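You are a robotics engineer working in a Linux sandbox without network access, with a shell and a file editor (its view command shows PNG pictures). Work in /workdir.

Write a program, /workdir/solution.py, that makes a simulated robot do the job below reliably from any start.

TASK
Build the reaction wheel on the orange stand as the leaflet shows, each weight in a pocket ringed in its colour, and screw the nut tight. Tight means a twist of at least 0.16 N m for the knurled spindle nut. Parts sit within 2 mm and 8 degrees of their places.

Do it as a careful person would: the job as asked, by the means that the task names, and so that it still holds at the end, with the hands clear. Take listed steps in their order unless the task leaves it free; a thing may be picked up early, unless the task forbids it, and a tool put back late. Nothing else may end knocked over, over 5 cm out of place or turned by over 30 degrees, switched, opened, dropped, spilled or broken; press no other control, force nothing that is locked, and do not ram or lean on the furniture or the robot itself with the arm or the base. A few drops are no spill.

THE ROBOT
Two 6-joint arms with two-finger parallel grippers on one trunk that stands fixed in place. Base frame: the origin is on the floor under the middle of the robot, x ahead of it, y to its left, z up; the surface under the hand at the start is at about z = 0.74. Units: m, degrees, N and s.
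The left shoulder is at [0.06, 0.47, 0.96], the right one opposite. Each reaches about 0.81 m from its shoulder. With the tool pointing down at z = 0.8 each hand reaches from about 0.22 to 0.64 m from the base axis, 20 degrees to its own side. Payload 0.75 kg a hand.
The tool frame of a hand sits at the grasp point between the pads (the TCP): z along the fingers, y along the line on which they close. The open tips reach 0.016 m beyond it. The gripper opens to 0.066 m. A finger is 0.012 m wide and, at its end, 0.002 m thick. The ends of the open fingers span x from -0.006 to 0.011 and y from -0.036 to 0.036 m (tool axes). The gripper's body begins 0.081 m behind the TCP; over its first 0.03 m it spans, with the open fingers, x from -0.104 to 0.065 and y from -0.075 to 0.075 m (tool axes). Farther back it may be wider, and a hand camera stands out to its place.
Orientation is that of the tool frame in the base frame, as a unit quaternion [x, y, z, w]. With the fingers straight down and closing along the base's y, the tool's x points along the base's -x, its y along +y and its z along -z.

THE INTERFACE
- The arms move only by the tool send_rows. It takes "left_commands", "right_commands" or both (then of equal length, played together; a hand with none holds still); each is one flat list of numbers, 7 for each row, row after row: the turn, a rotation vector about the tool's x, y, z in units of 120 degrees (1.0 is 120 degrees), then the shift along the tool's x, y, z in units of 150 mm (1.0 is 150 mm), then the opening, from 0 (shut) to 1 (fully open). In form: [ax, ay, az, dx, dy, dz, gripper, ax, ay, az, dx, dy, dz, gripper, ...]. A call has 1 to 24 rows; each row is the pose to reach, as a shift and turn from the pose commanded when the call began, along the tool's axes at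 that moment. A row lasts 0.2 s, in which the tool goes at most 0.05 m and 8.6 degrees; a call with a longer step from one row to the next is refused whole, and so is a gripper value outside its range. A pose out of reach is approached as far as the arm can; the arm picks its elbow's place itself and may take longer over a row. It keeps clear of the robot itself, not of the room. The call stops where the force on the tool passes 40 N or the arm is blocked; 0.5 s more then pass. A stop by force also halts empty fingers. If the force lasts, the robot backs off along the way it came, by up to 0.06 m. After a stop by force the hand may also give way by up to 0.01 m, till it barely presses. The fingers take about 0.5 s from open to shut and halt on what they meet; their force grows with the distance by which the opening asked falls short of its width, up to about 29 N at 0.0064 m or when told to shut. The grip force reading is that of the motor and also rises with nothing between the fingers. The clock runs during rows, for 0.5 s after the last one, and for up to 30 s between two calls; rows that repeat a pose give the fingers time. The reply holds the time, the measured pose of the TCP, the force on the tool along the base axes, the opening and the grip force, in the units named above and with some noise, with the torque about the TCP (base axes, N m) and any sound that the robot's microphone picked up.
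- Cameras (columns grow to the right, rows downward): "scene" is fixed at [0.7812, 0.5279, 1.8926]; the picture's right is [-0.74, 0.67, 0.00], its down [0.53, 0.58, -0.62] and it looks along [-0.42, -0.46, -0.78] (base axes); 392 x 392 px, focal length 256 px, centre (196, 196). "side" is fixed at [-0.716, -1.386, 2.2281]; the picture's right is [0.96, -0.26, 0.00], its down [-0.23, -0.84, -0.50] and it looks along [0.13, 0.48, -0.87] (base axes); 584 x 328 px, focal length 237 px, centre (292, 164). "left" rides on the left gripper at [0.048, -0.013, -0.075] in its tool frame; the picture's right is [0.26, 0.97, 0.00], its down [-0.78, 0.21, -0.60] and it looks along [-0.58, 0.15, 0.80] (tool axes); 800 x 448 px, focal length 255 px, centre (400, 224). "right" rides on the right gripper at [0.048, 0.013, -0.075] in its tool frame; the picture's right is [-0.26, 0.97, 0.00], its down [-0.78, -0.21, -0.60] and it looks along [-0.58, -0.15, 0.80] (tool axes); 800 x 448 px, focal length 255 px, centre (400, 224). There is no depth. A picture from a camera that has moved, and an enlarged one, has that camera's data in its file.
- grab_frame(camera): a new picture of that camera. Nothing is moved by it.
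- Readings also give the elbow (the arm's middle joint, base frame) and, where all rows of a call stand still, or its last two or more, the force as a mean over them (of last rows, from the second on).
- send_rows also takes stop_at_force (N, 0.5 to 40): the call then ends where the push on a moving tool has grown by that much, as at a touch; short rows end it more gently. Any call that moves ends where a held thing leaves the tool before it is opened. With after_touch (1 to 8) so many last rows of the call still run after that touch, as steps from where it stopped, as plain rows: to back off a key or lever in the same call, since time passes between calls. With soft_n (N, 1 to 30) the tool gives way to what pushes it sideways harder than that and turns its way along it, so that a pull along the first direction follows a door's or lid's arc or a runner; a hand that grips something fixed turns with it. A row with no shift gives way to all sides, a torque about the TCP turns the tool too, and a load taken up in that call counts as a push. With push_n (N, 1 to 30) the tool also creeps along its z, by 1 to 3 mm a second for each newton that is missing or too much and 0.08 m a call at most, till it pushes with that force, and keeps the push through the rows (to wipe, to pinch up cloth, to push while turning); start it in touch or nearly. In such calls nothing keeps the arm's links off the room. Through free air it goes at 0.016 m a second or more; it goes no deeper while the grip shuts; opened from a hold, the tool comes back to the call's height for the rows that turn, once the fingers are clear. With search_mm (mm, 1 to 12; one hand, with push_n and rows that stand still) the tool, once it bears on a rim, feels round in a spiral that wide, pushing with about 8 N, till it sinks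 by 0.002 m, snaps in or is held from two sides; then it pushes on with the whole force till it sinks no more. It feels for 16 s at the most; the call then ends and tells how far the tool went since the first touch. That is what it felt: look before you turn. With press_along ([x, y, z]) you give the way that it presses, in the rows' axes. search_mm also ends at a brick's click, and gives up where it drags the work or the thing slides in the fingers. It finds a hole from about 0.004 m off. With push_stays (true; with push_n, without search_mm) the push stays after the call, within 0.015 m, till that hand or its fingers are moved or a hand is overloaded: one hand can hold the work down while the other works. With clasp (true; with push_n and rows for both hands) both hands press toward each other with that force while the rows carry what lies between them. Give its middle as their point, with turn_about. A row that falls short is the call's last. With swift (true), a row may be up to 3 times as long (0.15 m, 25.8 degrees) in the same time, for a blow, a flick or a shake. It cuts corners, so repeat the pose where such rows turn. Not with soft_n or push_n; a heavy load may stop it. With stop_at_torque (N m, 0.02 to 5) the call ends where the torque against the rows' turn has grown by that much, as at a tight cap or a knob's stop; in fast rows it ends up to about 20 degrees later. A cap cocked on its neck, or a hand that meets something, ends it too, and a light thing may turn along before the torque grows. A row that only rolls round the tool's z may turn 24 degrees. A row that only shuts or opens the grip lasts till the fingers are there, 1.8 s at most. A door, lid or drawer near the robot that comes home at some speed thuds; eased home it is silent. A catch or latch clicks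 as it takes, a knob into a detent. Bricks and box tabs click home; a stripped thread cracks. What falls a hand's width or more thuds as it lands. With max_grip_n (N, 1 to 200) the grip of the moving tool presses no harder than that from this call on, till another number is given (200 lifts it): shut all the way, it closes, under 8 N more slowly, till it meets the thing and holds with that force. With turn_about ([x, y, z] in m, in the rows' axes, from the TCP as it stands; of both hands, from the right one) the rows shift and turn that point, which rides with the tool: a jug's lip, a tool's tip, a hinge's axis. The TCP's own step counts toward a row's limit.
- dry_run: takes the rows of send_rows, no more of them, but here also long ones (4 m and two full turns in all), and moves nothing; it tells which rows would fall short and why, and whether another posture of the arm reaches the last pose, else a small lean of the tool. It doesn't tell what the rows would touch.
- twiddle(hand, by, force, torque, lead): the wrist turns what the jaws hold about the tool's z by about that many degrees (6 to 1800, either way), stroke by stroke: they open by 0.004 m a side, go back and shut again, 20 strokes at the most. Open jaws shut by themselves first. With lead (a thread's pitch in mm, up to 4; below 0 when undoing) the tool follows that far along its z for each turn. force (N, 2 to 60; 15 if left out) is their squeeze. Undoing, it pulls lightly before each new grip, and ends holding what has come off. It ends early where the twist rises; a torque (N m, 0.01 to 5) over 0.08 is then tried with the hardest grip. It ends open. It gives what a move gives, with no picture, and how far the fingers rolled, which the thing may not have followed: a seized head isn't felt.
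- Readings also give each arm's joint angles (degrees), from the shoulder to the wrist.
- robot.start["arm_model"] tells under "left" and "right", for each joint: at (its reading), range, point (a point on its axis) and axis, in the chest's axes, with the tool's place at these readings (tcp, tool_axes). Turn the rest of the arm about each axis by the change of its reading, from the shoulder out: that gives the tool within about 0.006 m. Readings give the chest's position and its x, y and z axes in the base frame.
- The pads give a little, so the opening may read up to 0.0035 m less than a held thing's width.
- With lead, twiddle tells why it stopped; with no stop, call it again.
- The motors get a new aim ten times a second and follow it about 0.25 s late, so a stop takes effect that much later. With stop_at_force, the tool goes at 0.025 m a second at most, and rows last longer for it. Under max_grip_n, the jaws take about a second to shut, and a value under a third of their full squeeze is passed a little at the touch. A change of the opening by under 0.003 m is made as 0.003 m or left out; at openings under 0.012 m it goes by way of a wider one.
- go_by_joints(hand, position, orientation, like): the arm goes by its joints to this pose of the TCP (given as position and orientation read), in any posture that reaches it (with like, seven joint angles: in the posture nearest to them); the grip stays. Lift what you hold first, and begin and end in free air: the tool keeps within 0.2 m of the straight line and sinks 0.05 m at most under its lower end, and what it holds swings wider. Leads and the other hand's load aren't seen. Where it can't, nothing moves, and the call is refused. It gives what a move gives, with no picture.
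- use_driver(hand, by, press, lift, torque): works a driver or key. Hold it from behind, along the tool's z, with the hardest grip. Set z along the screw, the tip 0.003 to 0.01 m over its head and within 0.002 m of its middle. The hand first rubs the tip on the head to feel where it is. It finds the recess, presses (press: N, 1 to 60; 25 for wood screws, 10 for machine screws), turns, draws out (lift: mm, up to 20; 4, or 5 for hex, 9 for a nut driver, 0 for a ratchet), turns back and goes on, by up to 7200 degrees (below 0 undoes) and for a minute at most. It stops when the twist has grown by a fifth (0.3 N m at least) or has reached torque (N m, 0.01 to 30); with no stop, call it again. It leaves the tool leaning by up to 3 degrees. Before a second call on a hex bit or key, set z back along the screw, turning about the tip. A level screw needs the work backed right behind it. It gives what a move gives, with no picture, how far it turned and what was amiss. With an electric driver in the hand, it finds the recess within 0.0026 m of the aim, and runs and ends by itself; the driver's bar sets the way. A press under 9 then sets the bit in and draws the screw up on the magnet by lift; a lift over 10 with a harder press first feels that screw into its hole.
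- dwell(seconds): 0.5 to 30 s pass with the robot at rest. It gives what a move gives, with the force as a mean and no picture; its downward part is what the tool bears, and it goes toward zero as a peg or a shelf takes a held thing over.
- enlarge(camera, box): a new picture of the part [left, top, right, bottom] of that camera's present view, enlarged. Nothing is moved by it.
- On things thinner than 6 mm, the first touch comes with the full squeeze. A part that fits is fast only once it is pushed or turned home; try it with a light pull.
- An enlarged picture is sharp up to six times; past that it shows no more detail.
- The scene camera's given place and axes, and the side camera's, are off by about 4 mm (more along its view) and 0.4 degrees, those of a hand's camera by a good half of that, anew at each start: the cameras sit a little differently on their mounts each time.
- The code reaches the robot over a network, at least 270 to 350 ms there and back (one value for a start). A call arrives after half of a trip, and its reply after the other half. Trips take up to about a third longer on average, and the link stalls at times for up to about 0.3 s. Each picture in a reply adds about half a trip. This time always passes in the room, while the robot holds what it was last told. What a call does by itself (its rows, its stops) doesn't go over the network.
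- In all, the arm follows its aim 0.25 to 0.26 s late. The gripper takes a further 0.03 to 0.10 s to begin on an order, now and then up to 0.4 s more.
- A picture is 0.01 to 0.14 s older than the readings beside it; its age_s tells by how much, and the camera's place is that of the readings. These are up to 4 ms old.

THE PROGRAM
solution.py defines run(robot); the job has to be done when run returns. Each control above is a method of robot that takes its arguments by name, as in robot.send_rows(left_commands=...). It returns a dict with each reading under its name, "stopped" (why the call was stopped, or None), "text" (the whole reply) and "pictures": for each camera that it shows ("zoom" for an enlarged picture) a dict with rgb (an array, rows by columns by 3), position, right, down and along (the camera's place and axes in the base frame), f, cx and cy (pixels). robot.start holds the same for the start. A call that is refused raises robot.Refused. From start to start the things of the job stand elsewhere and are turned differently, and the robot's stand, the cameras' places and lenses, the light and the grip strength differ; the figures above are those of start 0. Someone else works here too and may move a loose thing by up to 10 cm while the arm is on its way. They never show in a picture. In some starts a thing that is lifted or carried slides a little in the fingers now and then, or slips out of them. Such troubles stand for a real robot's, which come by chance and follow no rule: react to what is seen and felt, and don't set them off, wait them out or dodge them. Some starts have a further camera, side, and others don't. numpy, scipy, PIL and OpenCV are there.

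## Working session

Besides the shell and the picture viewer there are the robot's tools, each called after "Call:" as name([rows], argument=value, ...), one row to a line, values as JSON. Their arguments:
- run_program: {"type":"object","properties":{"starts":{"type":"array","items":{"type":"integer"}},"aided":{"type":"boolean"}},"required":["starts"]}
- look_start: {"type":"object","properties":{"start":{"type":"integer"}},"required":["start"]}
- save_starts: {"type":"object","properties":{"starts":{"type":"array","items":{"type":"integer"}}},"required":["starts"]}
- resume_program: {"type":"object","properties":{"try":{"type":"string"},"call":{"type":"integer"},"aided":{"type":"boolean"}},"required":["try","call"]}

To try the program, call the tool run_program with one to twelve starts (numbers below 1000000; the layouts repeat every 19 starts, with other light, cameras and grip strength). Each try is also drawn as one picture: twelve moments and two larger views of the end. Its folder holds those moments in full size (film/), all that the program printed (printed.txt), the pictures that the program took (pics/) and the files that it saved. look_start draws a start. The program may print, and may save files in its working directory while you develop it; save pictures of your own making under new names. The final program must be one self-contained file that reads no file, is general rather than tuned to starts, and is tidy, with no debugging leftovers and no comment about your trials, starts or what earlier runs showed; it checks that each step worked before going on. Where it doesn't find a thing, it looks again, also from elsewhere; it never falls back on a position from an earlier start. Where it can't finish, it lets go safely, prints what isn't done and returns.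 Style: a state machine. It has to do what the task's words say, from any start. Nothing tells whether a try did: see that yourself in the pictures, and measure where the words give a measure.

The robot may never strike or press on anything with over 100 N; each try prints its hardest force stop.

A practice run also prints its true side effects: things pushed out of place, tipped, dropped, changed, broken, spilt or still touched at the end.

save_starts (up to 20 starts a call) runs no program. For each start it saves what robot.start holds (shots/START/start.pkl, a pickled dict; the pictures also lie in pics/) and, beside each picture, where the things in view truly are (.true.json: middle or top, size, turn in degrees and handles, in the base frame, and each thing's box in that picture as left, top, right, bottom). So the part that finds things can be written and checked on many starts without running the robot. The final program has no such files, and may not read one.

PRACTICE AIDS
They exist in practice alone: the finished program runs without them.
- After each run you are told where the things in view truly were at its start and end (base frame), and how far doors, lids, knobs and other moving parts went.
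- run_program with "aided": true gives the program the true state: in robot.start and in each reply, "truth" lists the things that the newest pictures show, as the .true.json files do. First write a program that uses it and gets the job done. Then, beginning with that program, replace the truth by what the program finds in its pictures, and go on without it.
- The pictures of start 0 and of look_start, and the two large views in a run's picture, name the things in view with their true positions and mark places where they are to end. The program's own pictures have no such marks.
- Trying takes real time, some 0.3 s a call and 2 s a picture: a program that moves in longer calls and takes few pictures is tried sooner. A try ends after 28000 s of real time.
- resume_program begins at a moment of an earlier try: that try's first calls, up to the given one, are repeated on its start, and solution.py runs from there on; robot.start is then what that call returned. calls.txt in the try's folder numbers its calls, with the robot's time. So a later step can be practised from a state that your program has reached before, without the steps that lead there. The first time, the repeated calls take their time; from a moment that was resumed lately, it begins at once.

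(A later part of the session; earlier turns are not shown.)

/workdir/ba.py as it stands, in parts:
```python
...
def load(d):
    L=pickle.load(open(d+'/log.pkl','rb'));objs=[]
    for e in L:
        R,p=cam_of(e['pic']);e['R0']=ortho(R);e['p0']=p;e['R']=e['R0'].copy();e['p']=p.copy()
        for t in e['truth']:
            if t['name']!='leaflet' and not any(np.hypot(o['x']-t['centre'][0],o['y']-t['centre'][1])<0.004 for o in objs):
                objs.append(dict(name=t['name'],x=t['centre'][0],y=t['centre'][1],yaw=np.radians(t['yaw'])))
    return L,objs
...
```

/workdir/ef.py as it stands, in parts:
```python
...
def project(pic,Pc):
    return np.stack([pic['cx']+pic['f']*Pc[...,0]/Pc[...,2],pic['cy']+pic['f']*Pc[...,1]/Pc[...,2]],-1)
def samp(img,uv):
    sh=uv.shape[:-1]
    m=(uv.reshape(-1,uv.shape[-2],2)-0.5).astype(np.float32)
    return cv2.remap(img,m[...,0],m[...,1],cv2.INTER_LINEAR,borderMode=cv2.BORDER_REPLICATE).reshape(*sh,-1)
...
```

View /workdir/tmp/v.png

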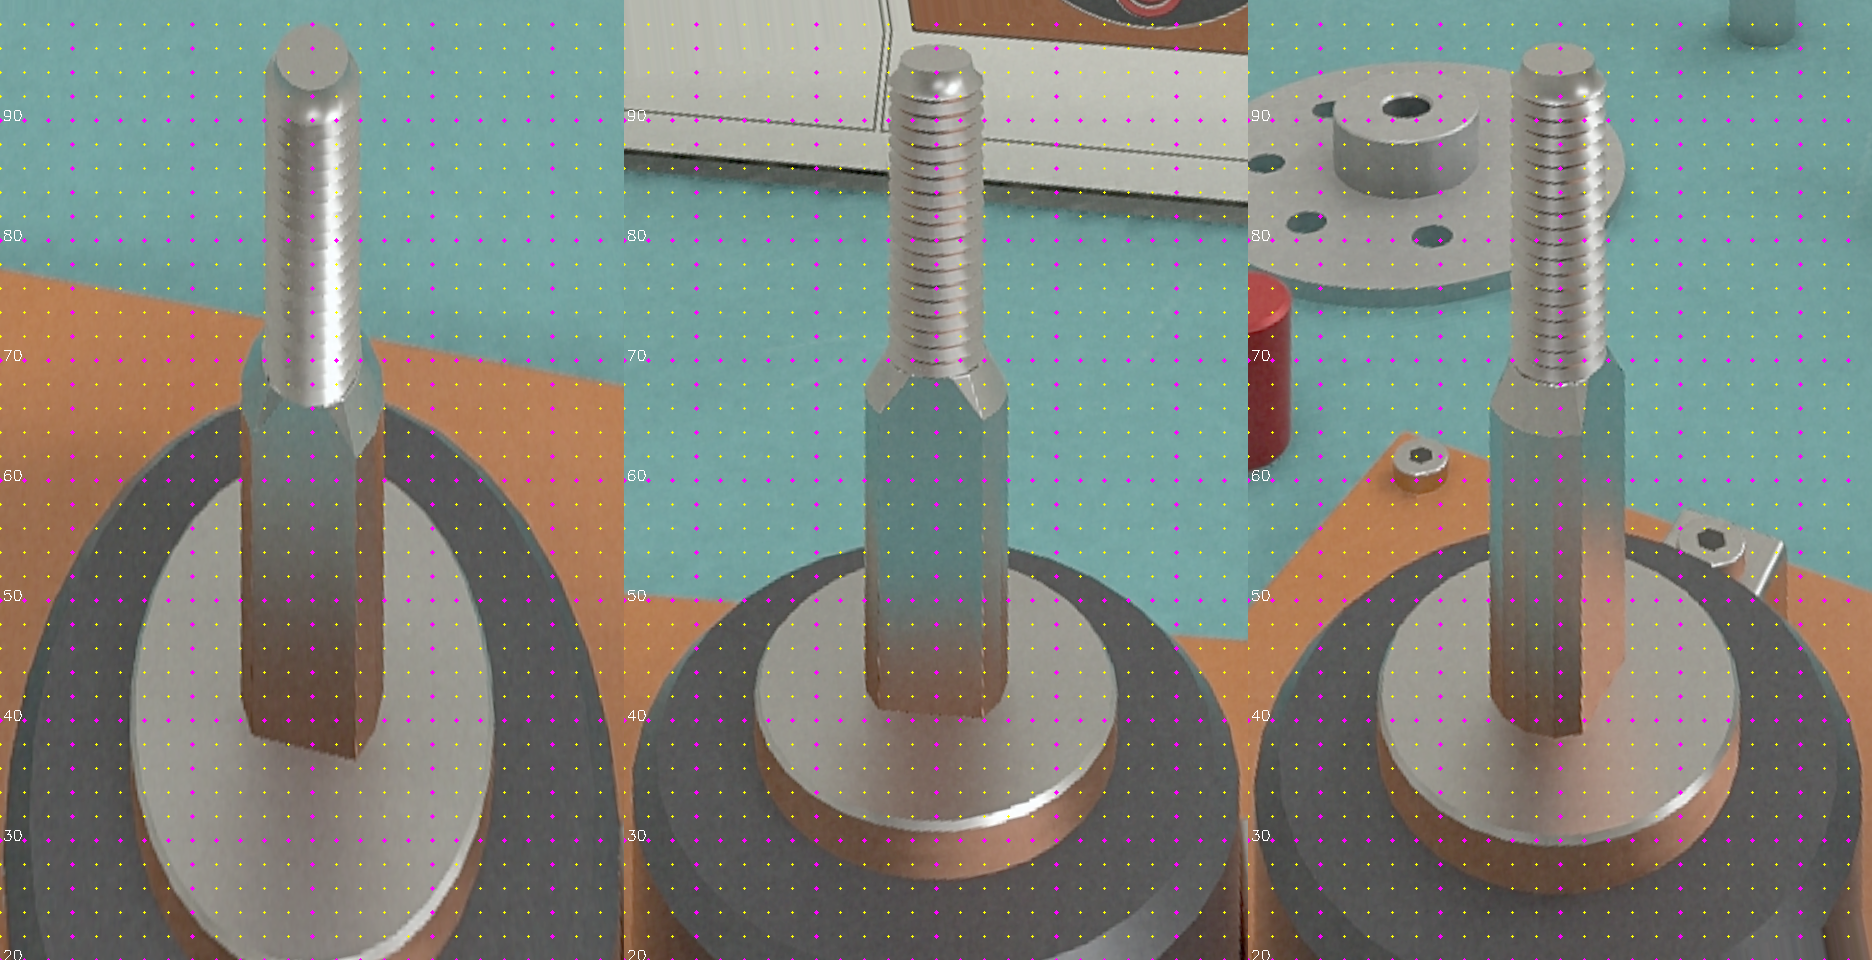

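View /workdir/tmp/v2.png

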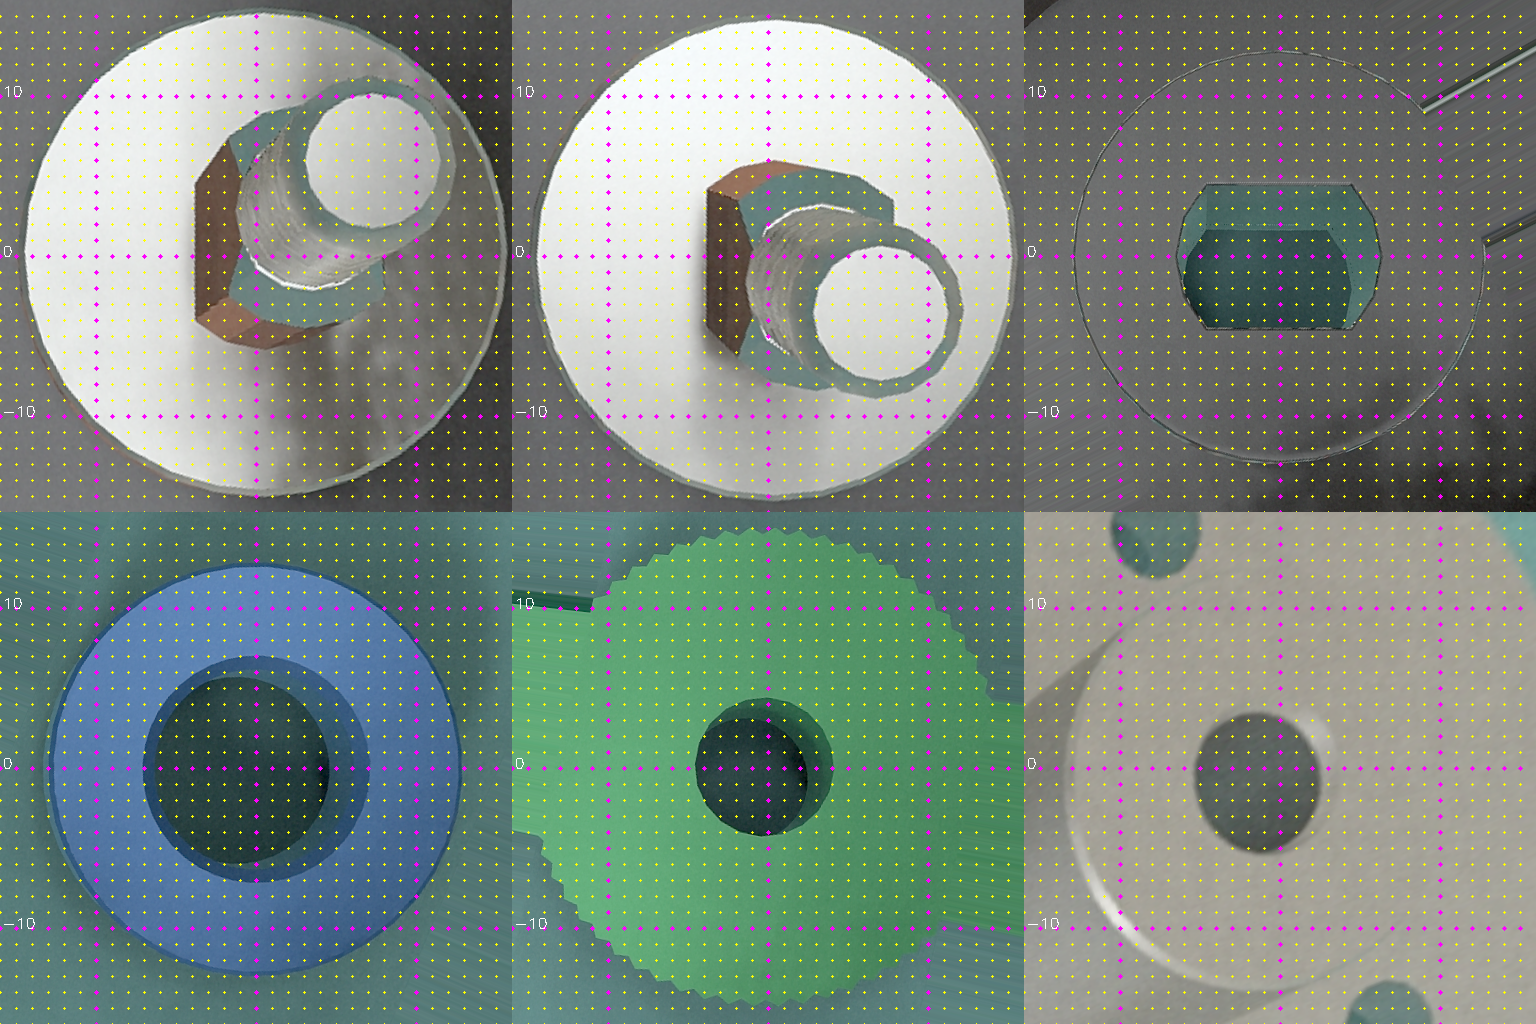

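```bash
cd /workdir; cat > g3.py <<'EOF'
from ba2 import *
L,objs=pickle.load(open('tmp/g1.pkl','rb'))
def mount(side):
    sg=-1 if side=='left' else 1
    return Rot.from_euler('ZX',[90+sg*14.87,-36.65],degrees=True).as_matrix(),np.array([0.0477,sg*0.0129,-0.0748])
def face(e,y,cp,xr=(-40,45),zr=(-75,25),s=8):
    R,p=mount(e['side']);p=p+np.array(cp)/1000
    xs=np.arange(xr[0],xr[1],1/s)+.5/s;zs=np.arange(zr[0],zr[1],1/s)+.5/s
    P=np.stack(np.broadcast_arrays(xs[None,:]/1000,y,zs[:,None]/1000),-1)
    im=samp(e['pic']['rgb'],project(e['pic'],(P-p)@R));im=(255*np.clip(im/160.,0,1)**0.6).astype('u1')
    for x in range(xr[0],xr[1],5):
        for z in range(zr[0],zr[1],5):cv2.circle(im,(int((x-xr[0])*s),int((z-zr[0])*s)),3 if x==0 or z==0 else 1,(255,255,0),-1)
    return im
if __name__=='__main__':
    cp=(0.5,-1.5,-1)
    Image.fromarray(np.hstack([face(L[0],0.033,cp),face(L[0],-0.033,cp),face(L[3],0.013,cp)])).save('tmp/v.png')
EOF
python3 g3.py
```

```text
(no output)
```

View /workdir/tmp/v.png

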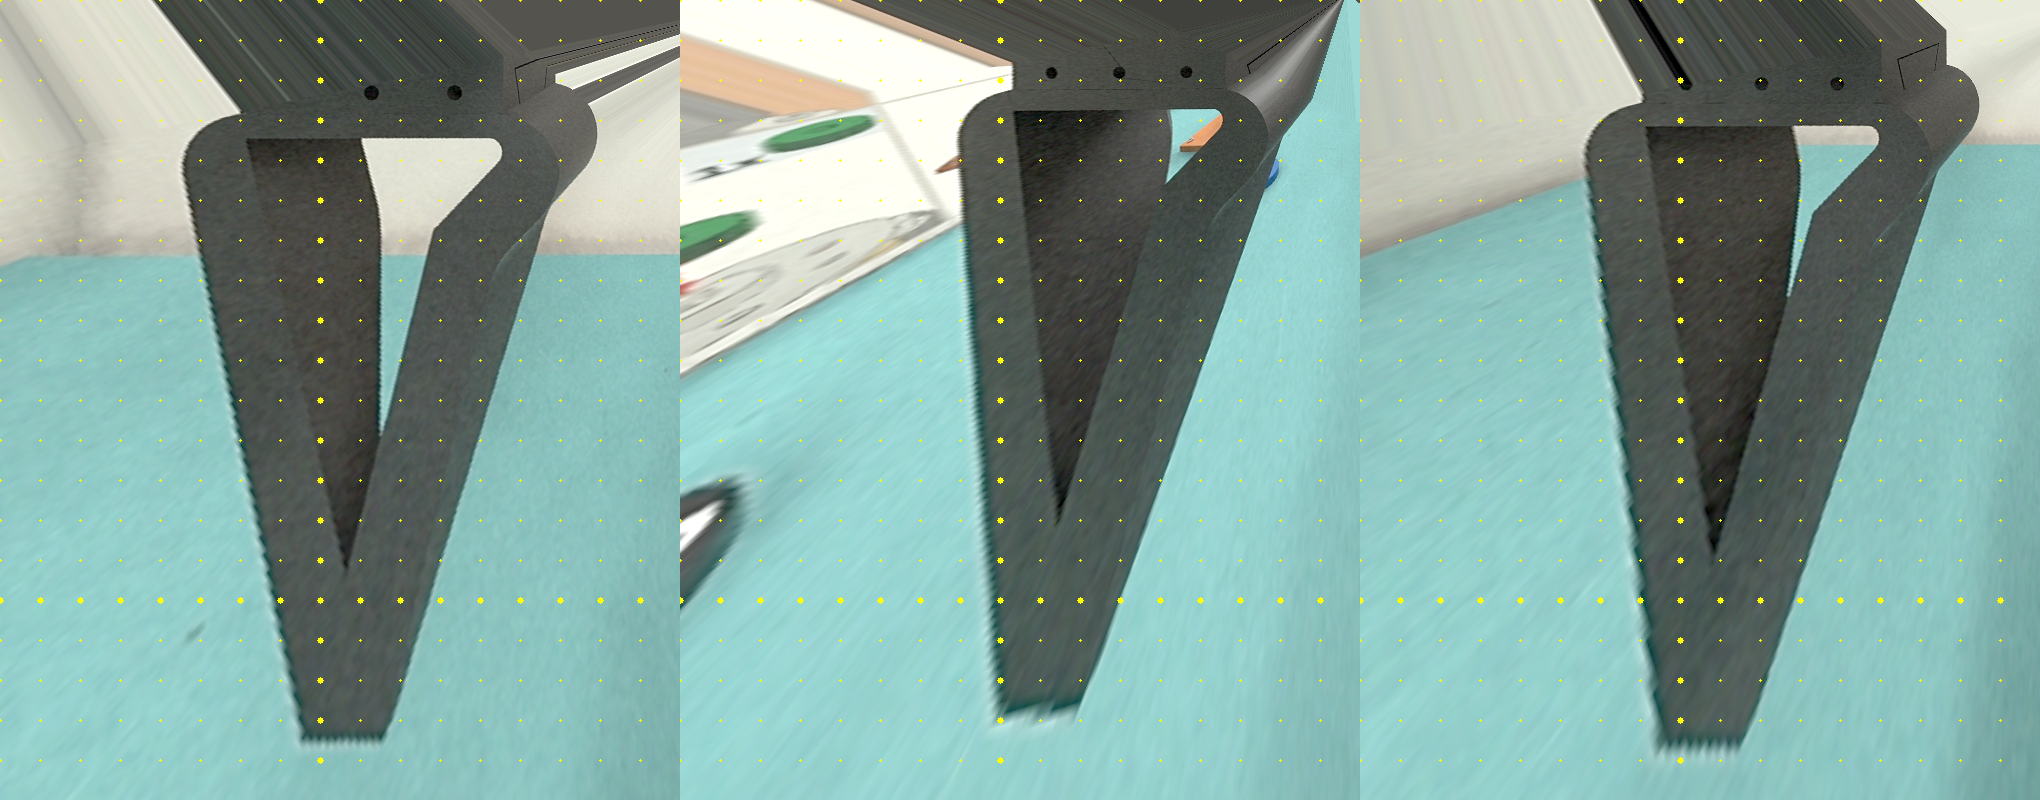

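```bash
cd /workdir && ls -la && cat lib0.py lib1.py && ls runs
```

```text
total 100
drwxr-xr-x  7 agent agent 4096 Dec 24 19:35 .
drwxr-xr-x 22 root  root  4096 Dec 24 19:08 ..
-rw-r--r--  1 agent agent 8809 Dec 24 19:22 ba.py
-rw-r--r--  1 agent agent 1338 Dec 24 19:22 ba2.py
-rw-r--r--  1 agent agent 2821 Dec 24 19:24 ba3.py
-rw-r--r--  1 agent agent  784 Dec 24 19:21 ef.py
-rw-r--r--  1 agent agent 1499 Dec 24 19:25 em.py
-rw-r--r--  1 agent agent 2184 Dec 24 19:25 em2.py
-rw-r--r--  1 agent agent  345 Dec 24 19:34 g1.py
-rw-r--r--  1 agent agent 1494 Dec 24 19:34 g2.py
-rw-r--r--  1 agent agent  908 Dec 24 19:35 g3.py
-rw-r--r--  1 agent agent 1025 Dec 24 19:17 kin.py
-rw-r--r--  1 agent agent 1444 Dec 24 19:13 lib0.py
-rw-r--r--  1 agent agent 1056 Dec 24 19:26 lib1.py
-rw-r--r--  1 agent agent  589 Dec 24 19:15 mont.py
drwxr-xr-x  2 agent agent 4096 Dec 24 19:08 pics
-rw-r--r--  1 agent agent 1123 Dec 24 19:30 plot.py
drwxr-xr-x 11 agent agent 4096 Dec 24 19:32 runs
drwxr-xr-x 21 agent agent 4096 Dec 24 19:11 shots
-rw-r--r--  1 agent agent 4726 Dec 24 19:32 solution.py
drwxr-xr-x  3 agent agent 4096 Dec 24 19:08 start0
drwxr-xr-x  2 agent agent 4096 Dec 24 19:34 tmp
import numpy as np, math, pickle
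from scipy.spatial.transform import Rotation as Rot
from PIL import Image
DOWN = np.array([[-1.,0,0],[0,1,0],[0,0,-1]])
def Rz(d): return Rot.from_euler('z',d,degrees=True).as_matrix()
def Ry(d): return Rot.from_euler('y',d,degrees=True).as_matrix()
def Rx(d): return Rot.from_euler('x',d,degrees=True).as_matrix()
class Arm:
    def __init__(s, robot, side):
        s.r=robot; s.side=side; s.last=robot.start
        s.p=np.array(robot.start[side+'_position']); s.R=Rot.from_quat(robot.start[side+'_orientation']).as_matrix(); s.g=1.0
    def pose(s):
        return np.array(s.last[s.side+'_position']), Rot.from_quat(s.last[s.side+'_orientation']).as_matrix()
    def go(s,p=None,R=None,g=None,step=0.04,hold=0,**kw):
        p=s.p if p is None else np.array(p,float); R=s.R if R is None else R; g=s.g if g is None else g
        while True:
            d=s.R.T@(p-s.p); rv=Rot.from_matrix(s.R.T@R).as_rotvec(degrees=True)
            n=max(1,math.ceil(np.linalg.norm(d)/step),math.ceil(np.linalg.norm(rv)/8))
            m=min(n,24-hold)
            rows=[]
            for i in list(range(1,m+1))+[m]*hold:
                rows+=list(rv*i/n/120)+list(d*i/n/0.15)+[g]
            s.last=s.r.send_rows(**{s.side+'_commands':[float(x) for x in rows]},**kw)
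            s.p=s.p+s.R@d*m/n; s.R=s.R@Rot.from_rotvec(rv*m/n,degrees=True).as_matrix(); s.g=g
            if m==n or s.last['stopped']: return s.last
def rv(v):return Rot.from_rotvec(v).as_matrix()
EL=0.05955
def fk(side,q):
    sg=-1 if side=='left' else 1
    ax=[(0,0,sg),(0,1,0),(0,1,0),(0,0,sg),(0,1,0),(0,0,sg)]
    off=[(0.06,-sg*0.47,0.96),(0,0,0),(EL,0,0.3),(0,0,0.2),(0,0,0.1),(0,0,0.105)]
    R=np.eye(3);p=np.zeros(3)
    for a,o,qq in zip(ax,off,q):
        p=p+R@o;R=R@rv(np.array(a)*qq)
    return p+R@[0,0,0.0948],R
def ik(side,p,R):
    sg=-1 if side=='left' else 1
    w=p-R[:,2]*0.1998-[0.06,-sg*0.47,0.96]
    az=math.atan2(w[1],w[0]);r=math.hypot(w[0],w[1]);d=np.linalg.norm(w)
    a=math.hypot(EL,0.3);b=0.3;o=math.atan2(EL,0.3)
    bend=math.acos(min(1,(d*d-a*a-b*b)/(2*a*b)))
    q2=math.atan2(r,w[2])-math.atan2(b*math.sin(bend),a+b*math.cos(bend))-o;q3=bend+o
    M=(rv([0,0,az])@rv([0,q2+q3,0])).T@R
    q5=math.acos(M[2,2]);q4=math.atan2(M[1,2],M[0,2]);q6=math.atan2(M[2,1],-M[2,0])
    return np.array([sg*az,q2,q3,sg*q4,q5,sg*q6])
def ori(side,p,tilt,daz=0):
    sy=0.47 if side=='left' else -0.47
    return Rz(math.degrees(math.atan2(p[1]-sy,p[0]-0.06))+daz)@Ry(-tilt)@DOWN
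002_start1
003_start0
004_start0
005_start0
005_start3
005_start5
006_start0
006_start3
007_start0
```

```bash
cd /workdir && cat ef.py ba3.py em2.py; cat solution.py | tail -80
```

```text
import numpy as np, cv2, pickle
from scipy.spatial.transform import Rotation as Rot
from scipy.optimize import least_squares
def cam_of(pic):
    return np.array([pic['right'],pic['down'],pic['along']]).T, np.array(pic['position'])
def ortho(R):
    u,_,vt=np.linalg.svd(R); return u@vt
def project(pic,Pc):
    return np.stack([pic['cx']+pic['f']*Pc[...,0]/Pc[...,2],pic['cy']+pic['f']*Pc[...,1]/Pc[...,2]],-1)
def samp(img,uv):
    sh=uv.shape[:-1]
    m=(uv.reshape(-1,uv.shape[-2],2)-0.5).astype(np.float32)
    return cv2.remap(img,m[...,0],m[...,1],cv2.INTER_LINEAR,borderMode=cv2.BORDER_REPLICATE).reshape(*sh,-1)
def blobs(mask,minA=6):
    n,l,st,ce=cv2.connectedComponentsWithStats(mask.astype('u1'))
    return [(ce[k]+0.5,st[k],l==k) for k in range(1,n) if st[k,4]>=minA]
from ba2 import *
D=pickle.load(open('tmp/ba.pkl','rb'))
keys=['px','py','pz','pb','sx','sy','sz','sr','canr','canz','flr','flz','pitch','ro','ri','wz','wr','wtr','wtz','nr','nz','nb','spr','spz','dr','dz','dhz','dbr']
for it in range(5):
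    # Schur-style Gauss-Newton: globals = geometry + object places
    glob=[('G',k) for k in keys]+[(s,i,k) for s in D for i,o in enumerate(D[s][1]) for k in (('x','y','yaw') if o['name'] in('stand','pocketed reaction wheel') else ('x','y'))]+[('f',s,c) for s in D for c in ('left','right')]
    ix={g:i for i,g in enumerate(glob)};N=len(glob)
    H=np.zeros((N,N));b=np.zeros(N);stats={}
    for s,(L,objs) in D.items():
        for o in objs:o.setdefault('x0',o['x']);o.setdefault('y0',o['y'])
        for e in L:
            e['q']=fitcam(e,objs,[2,1.5]);M=measure(e,objs,1.5)
            r=resid(e,M,objs,G,e['R'],e['p']);w=1/(1+(r/0.3)**2)/0.3**2
            k0=0
            for m in M: stats.setdefault(m[5],[]).append(r[k0:k0+len(m[3])]);k0+=len(m[3])
            Jc=np.stack([(resid(e,M,objs,G,Rot.from_rotvec(d[:3]).as_matrix()@e['R'],e['p']+d[3:])-r)/1e-6 for d in np.eye(6)*1e-6],1)
            Jg=np.zeros((len(r),N))
            for k in keys: Jg[:,ix['G',k]]=(resid(e,M,objs,{**G,k:G[k]+1e-6},e['R'],e['p'])-r)/1e-6
            for i in set(m[0] for m in M):
                for k in ('x','y','yaw'):
                    if (s,i,k) in ix:
                        o2=list(objs);o2[i]={**objs[i],k:objs[i][k]+1e-6};Jg[:,ix[s,i,k]]=(resid(e,M,o2,G,e['R'],e['p'])-r)/1e-6
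            e2=dict(e);e2['pic']={**e['pic'],'f':e['pic']['f']+1e-3};Jg[:,ix['f',s,e['side']]]=(resid(e2,M,objs,G,e['R'],e['p'])-r)/1e-3
            A=Jc.T@(w[:,None]*Jc)+np.eye(6)*1e2;B=Jc.T@(w[:,None]*Jg)
            H+=Jg.T@(w[:,None]*Jg)-B.T@np.linalg.solve(A,B);b+=Jg.T@(w*r)-B.T@np.linalg.solve(A,Jc.T@(w*r))
        for i,o in enumerate(objs):
            if o['name']!='stand':
                for k in 'xy':j=ix[s,i,k];H[j,j]+=30/0.0003**2;b[j]+=30*(o[k]-o[k+'0'])/0.0003**2
    for k in keys:H[ix['G',k],ix['G',k]]+=1/0.001**2
    H+=np.eye(N)*1e-3
    dx=-np.linalg.solve(H,b)
    for g,d in zip(glob,dx):
        if g[0]=='G':G[g[1]]+=d
        elif g[0]=='f':
            for e in D[g[1]][0]:
                if e['side']==g[2]:e['pic']['f']+=d
        else:D[g[0]][1][g[1]][g[2]]+=d
    print({k:round(float(G[k])*1000,2) for k in keys});print([(s,round(D[s][0][0]['pic']['f'],2),round(D[s][0][-1]['pic']['f'],2)) for s in D])
print({k:(round(float(np.median(np.concatenate(v))),2),round(float(np.median(abs(np.concatenate(v)))),2)) for k,v in stats.items()})
for s in D:
    print(D[s][1][-1]); print([(round(1000*(o['x']-o['x0']),1),round(1000*(o['y']-o['y0']),1)) for o in D[s][1]])
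    for e in D[s][0]:e['q']=fitcam(e,D[s][1],[2,1.5])
pickle.dump((D,G),open('tmp/ba3.pkl','wb'))
from em import *
def grav(x):
    # unit gravity torque shapes: point masses at elbow, forearm, wrist, hand
    P=x['P'];A=x['A'];g=np.array([0,0,-9.81])
    ms=[(1,(P[1]+P[2])/2,0.8),(2,(P[2]+P[3])/2,0.32),(3,(P[3]+P[4])/2,0.41),(4,P[5],0.12),(5,x['t']-x['R']@[0,0,0.09],0.5)]
    return np.array([sum(m*A[j]@np.cross(c-P[j],g) for k,c,m in ms if k>=j) for j in range(6)])
def design(x,opts):
    A,P=x['A'],x['P'];c=x['p0']
    Jq=np.vstack([A.T,np.cross(A,c-P).T]);cols=[Jq];names=['dq%d'%j for j in range(6)];pri=[0.05]*6
    R=x['R'];cols.append(np.block([[R,np.zeros((3,3))],[np.zeros((3,3)),R]]));names+=['cr']*3+['cp']*3;pri+=[0.004]*3+[0.003]*3
    tau=grav(x)
    if 'g' in opts: cols.append((Jq*tau)[:,1:5]);names+=['g1','g2','g3','g4'];pri+=[0.02]*4
    if 'sg' in opts: cols.append((Jq*np.tanh(tau/0.02))[:,3:5]);names+=['s3','s4'];pri+=[0.02]*2
    if 'gain' in opts: cols.append(Jq*(x['q']-np.radians([40,30,80,0,50,0])));names+=['k%d'%j for j in range(6)];pri+=[0.02]*6
    if 'base' in opts: cols.append(np.block([[np.eye(3),np.zeros((3,3))],[np.cross(np.eye(3),c-P[0]).T,np.eye(3)]]));names+=['br']*3+['bp']*3;pri+=[0.01]*3+[0.003]*3
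    return np.hstack(cols),names,np.array(pri)
if __name__=='__main__':
 for opts in ([],['g'],['g','sg'],['g','gain'],['g','base']):
  print(opts)
  for s in D:
   for side in ('left','right'):
    d=data(s,side);W=np.array([1/0.001]*3+[1/0.0003]*3)
    J=[design(x,opts) for x in d];pri=J[0][2];y=[np.r_[x['dr']-0*x['dr'],x['dp']] for x in d]
    w=np.ones(len(d))
    for it in range(6):
        A=np.vstack([j[0]*W[:,None]*ww for j,ww in zip(J,w)]+[np.diag(1/pri)]);b=np.concatenate([yy*W*ww for yy,ww in zip(y,w)]+[0*pri])
        th=np.linalg.lstsq(A,b,rcond=None)[0];r=np.array([yy-j[0]@th for j,yy in zip(J,y)]);w=1/np.sqrt(1+((r*W)**2).mean(1)/4)
    print(s,side,'dq',np.degrees(th[:6]),'cr',np.degrees(th[6:9]),'cp',th[9:12]*1000,'rest',np.degrees(th[12:]),'| rms deg',np.degrees(np.median(abs(r[:,:3]),0))*1.5,'mm',np.median(abs(r[:,3:]),0)*1500)
    if opts==['g'] and side=='left' and s==0:
        for x,rr in zip(d,r):print('    ',np.degrees(x['q']).round(0),np.degrees(x['R'].T@rr[:3]),x['R'].T@rr[3:]*1000,x['n'])
def Ry(d): return Rot.from_euler('y',d,degrees=True).as_matrix()
def Rx(d): return Rot.from_euler('x',d,degrees=True).as_matrix()
class Arm:
    def __init__(s, robot, side):
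        s.r=robot; s.side=side; s.last=robot.start
        s.p=np.array(robot.start[side+'_position']); s.R=Rot.from_quat(robot.start[side+'_orientation']).as_matrix(); s.g=1.0
    def pose(s):
        return np.array(s.last[s.side+'_position']), Rot.from_quat(s.last[s.side+'_orientation']).as_matrix()
    def go(s,p=None,R=None,g=None,step=0.04,hold=0,**kw):
        p=s.p if p is None else np.array(p,float); R=s.R if R is None else R; g=s.g if g is None else g
        while True:
            d=s.R.T@(p-s.p); rv=Rot.from_matrix(s.R.T@R).as_rotvec(degrees=True)
            n=max(1,math.ceil(np.linalg.norm(d)/step),math.ceil(np.linalg.norm(rv)/8))
            m=min(n,24-hold)
            rows=[]
            for i in list(range(1,m+1))+[m]*hold:
                rows+=list(rv*i/n/120)+list(d*i/n/0.15)+[g]
            s.last=s.r.send_rows(**{s.side+'_commands':[float(x) for x in rows]},**kw)
            s.p=s.p+s.R@d*m/n; s.R=s.R@Rot.from_rotvec(rv*m/n,degrees=True).as_matrix(); s.g=g
            if m==n or s.last['stopped']: return s.last
def rv(v):return Rot.from_rotvec(v).as_matrix()
EL=0.05955
def fk(side,q):
    sg=-1 if side=='left' else 1
    ax=[(0,0,sg),(0,1,0),(0,1,0),(0,0,sg),(0,1,0),(0,0,sg)]
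    off=[(0.06,-sg*0.47,0.96),(0,0,0),(EL,0,0.3),(0,0,0.2),(0,0,0.1),(0,0,0.105)]
    R=np.eye(3);p=np.zeros(3)
    for a,o,qq in zip(ax,off,q):
        p=p+R@o;R=R@rv(np.array(a)*qq)
    return p+R@[0,0,0.0948],R
def ik(side,p,R):
    sg=-1 if side=='left' else 1
    w=p-R[:,2]*0.1998-[0.06,-sg*0.47,0.96]
    az=math.atan2(w[1],w[0]);r=math.hypot(w[0],w[1]);d=np.linalg.norm(w)
    a=math.hypot(EL,0.3);b=0.3;o=math.atan2(EL,0.3)
    bend=math.acos(min(1,(d*d-a*a-b*b)/(2*a*b)))
    q2=math.atan2(r,w[2])-math.atan2(b*math.sin(bend),a+b*math.cos(bend))-o;q3=bend+o
    M=(rv([0,0,az])@rv([0,q2+q3,0])).T@R
    q5=math.acos(M[2,2]);q4=math.atan2(M[1,2],M[0,2]);q6=math.atan2(M[2,1],-M[2,0])
    return np.array([sg*az,q2,q3,sg*q4,q5,sg*q6])
def ori(side,p,tilt,daz=0):
    sy=0.47 if side=='left' else -0.47
    return Rz(math.degrees(math.atan2(p[1]-sy,p[0]-0.06))+daz)@Ry(-tilt)@DOWN
LOG=[]
def proj(pic,P):
    d=np.array(P)-pic['position']; z=d@pic['along']
    return pic['cx']+pic['f']*(d@pic['right'])/z, pic['cy']+pic['f']*(d@pic['down'])/z
DQ=np.radians([1.21,-0.08,0.31,-2.93,-1.07,2.07])
def run(robot):
    L=Arm(robot,'left'); Rr=Arm(robot,'right')
    def log(arm,tag,pic,r): LOG.append(dict(tag=tag,side=arm.side,pic=pic,read={k:v for k,v in arm.last.items() if k.startswith(arm.side)},truth=r.get('truth')))
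    def snap(arm,tag):
        r=robot.grab_frame(camera=arm.side);log(arm,tag,r['pictures'][arm.side],r)
    def zoom(arm,tag,u,v,w):
        h=w*.56;r=robot.enlarge(camera=arm.side,box=[int(u-w/2),int(max(0,v-h/2)),int(u+w/2),int(max(0,v-h/2)+h)]);log(arm,tag,r['pictures']['zoom'],r)
    Rr.go([0.3,-0.4,0.9]);L.go([0.3,0.4,0.9])
    for a in (L,Rr):
        for g in (1,0.7,0.4,0.2,0):
            a.go(g=g,hold=4);snap(a,'finger')
            if g in (1,0.4): zoom(a,'fingerz',400,180,240)
        a.go(g=1)
    def tgo(p,R,**k):
        return L.go(*fk('left',ik('left',np.array(p),R)-DQ),**k)
    def view(c,tilt,daz,dist,tag,w,rx=-0.3):
        c=np.array(c);R=ori('left',c,tilt,daz);ray=np.array([rx,0.08,1.0]); ray/=np.linalg.norm(ray)
        tgo(c-R@(np.array([0.048,-0.013,-0.075])+ray*dist),R,hold=2);snap(L,tag)
        M=np.array([[0.26,0.97,0],[-0.78,0.21,-0.6],[-0.58,0.15,0.8]])@ray
        zoom(L,tag+'z',400+255*M[0]/M[2],224+255*M[1]/M[2],w)
    S=[0.492,0.110,0.805]
    L.go([0.4,0.2,0.95])
    view(S,0,40,0.17,'stand',150,-0.1);view(S,20,40,0.17,'stand',220);view(S,40,40,0.17,'stand',220);view(S,40,-30,0.17,'stand',220);view(S,0,-40,0.17,'stand',150,-0.05)
    L.go([0.4,0.2,0.95])
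    W=[0.555,0.369,0.755]
    view(W,0,0,0.125,'wheel',280,-0.15);view(W,0,-40,0.125,'wheel',140,-0.05);view(W,25,0,0.14,'wheel',240)
    view([0.4,0.207,0.745],0,0,0.125,'spacer',140,-0.1);view([0.4,0.207,0.745],25,0,0.14,'spacer',140)
    view([0.513,0.229,0.745],0,0,0.125,'nut',140,-0.05);view([0.513,0.229,0.745],25,0,0.14,'nut',140)
    L.go([0.3,0.3,0.95]);Rr.go([0.4,-0.2,0.95])
    c=np.array([0.589,-0.025,0.746]);R=ori('right',c,35,0)
    Rr.go(c-R[:,2]*0.06+R[:,0]*0.0,R,hold=2);snap(Rr,'disc');zoom(Rr,'discz',400,130,200)
    pickle.dump(LOG,open('log.pkl','wb'))
```

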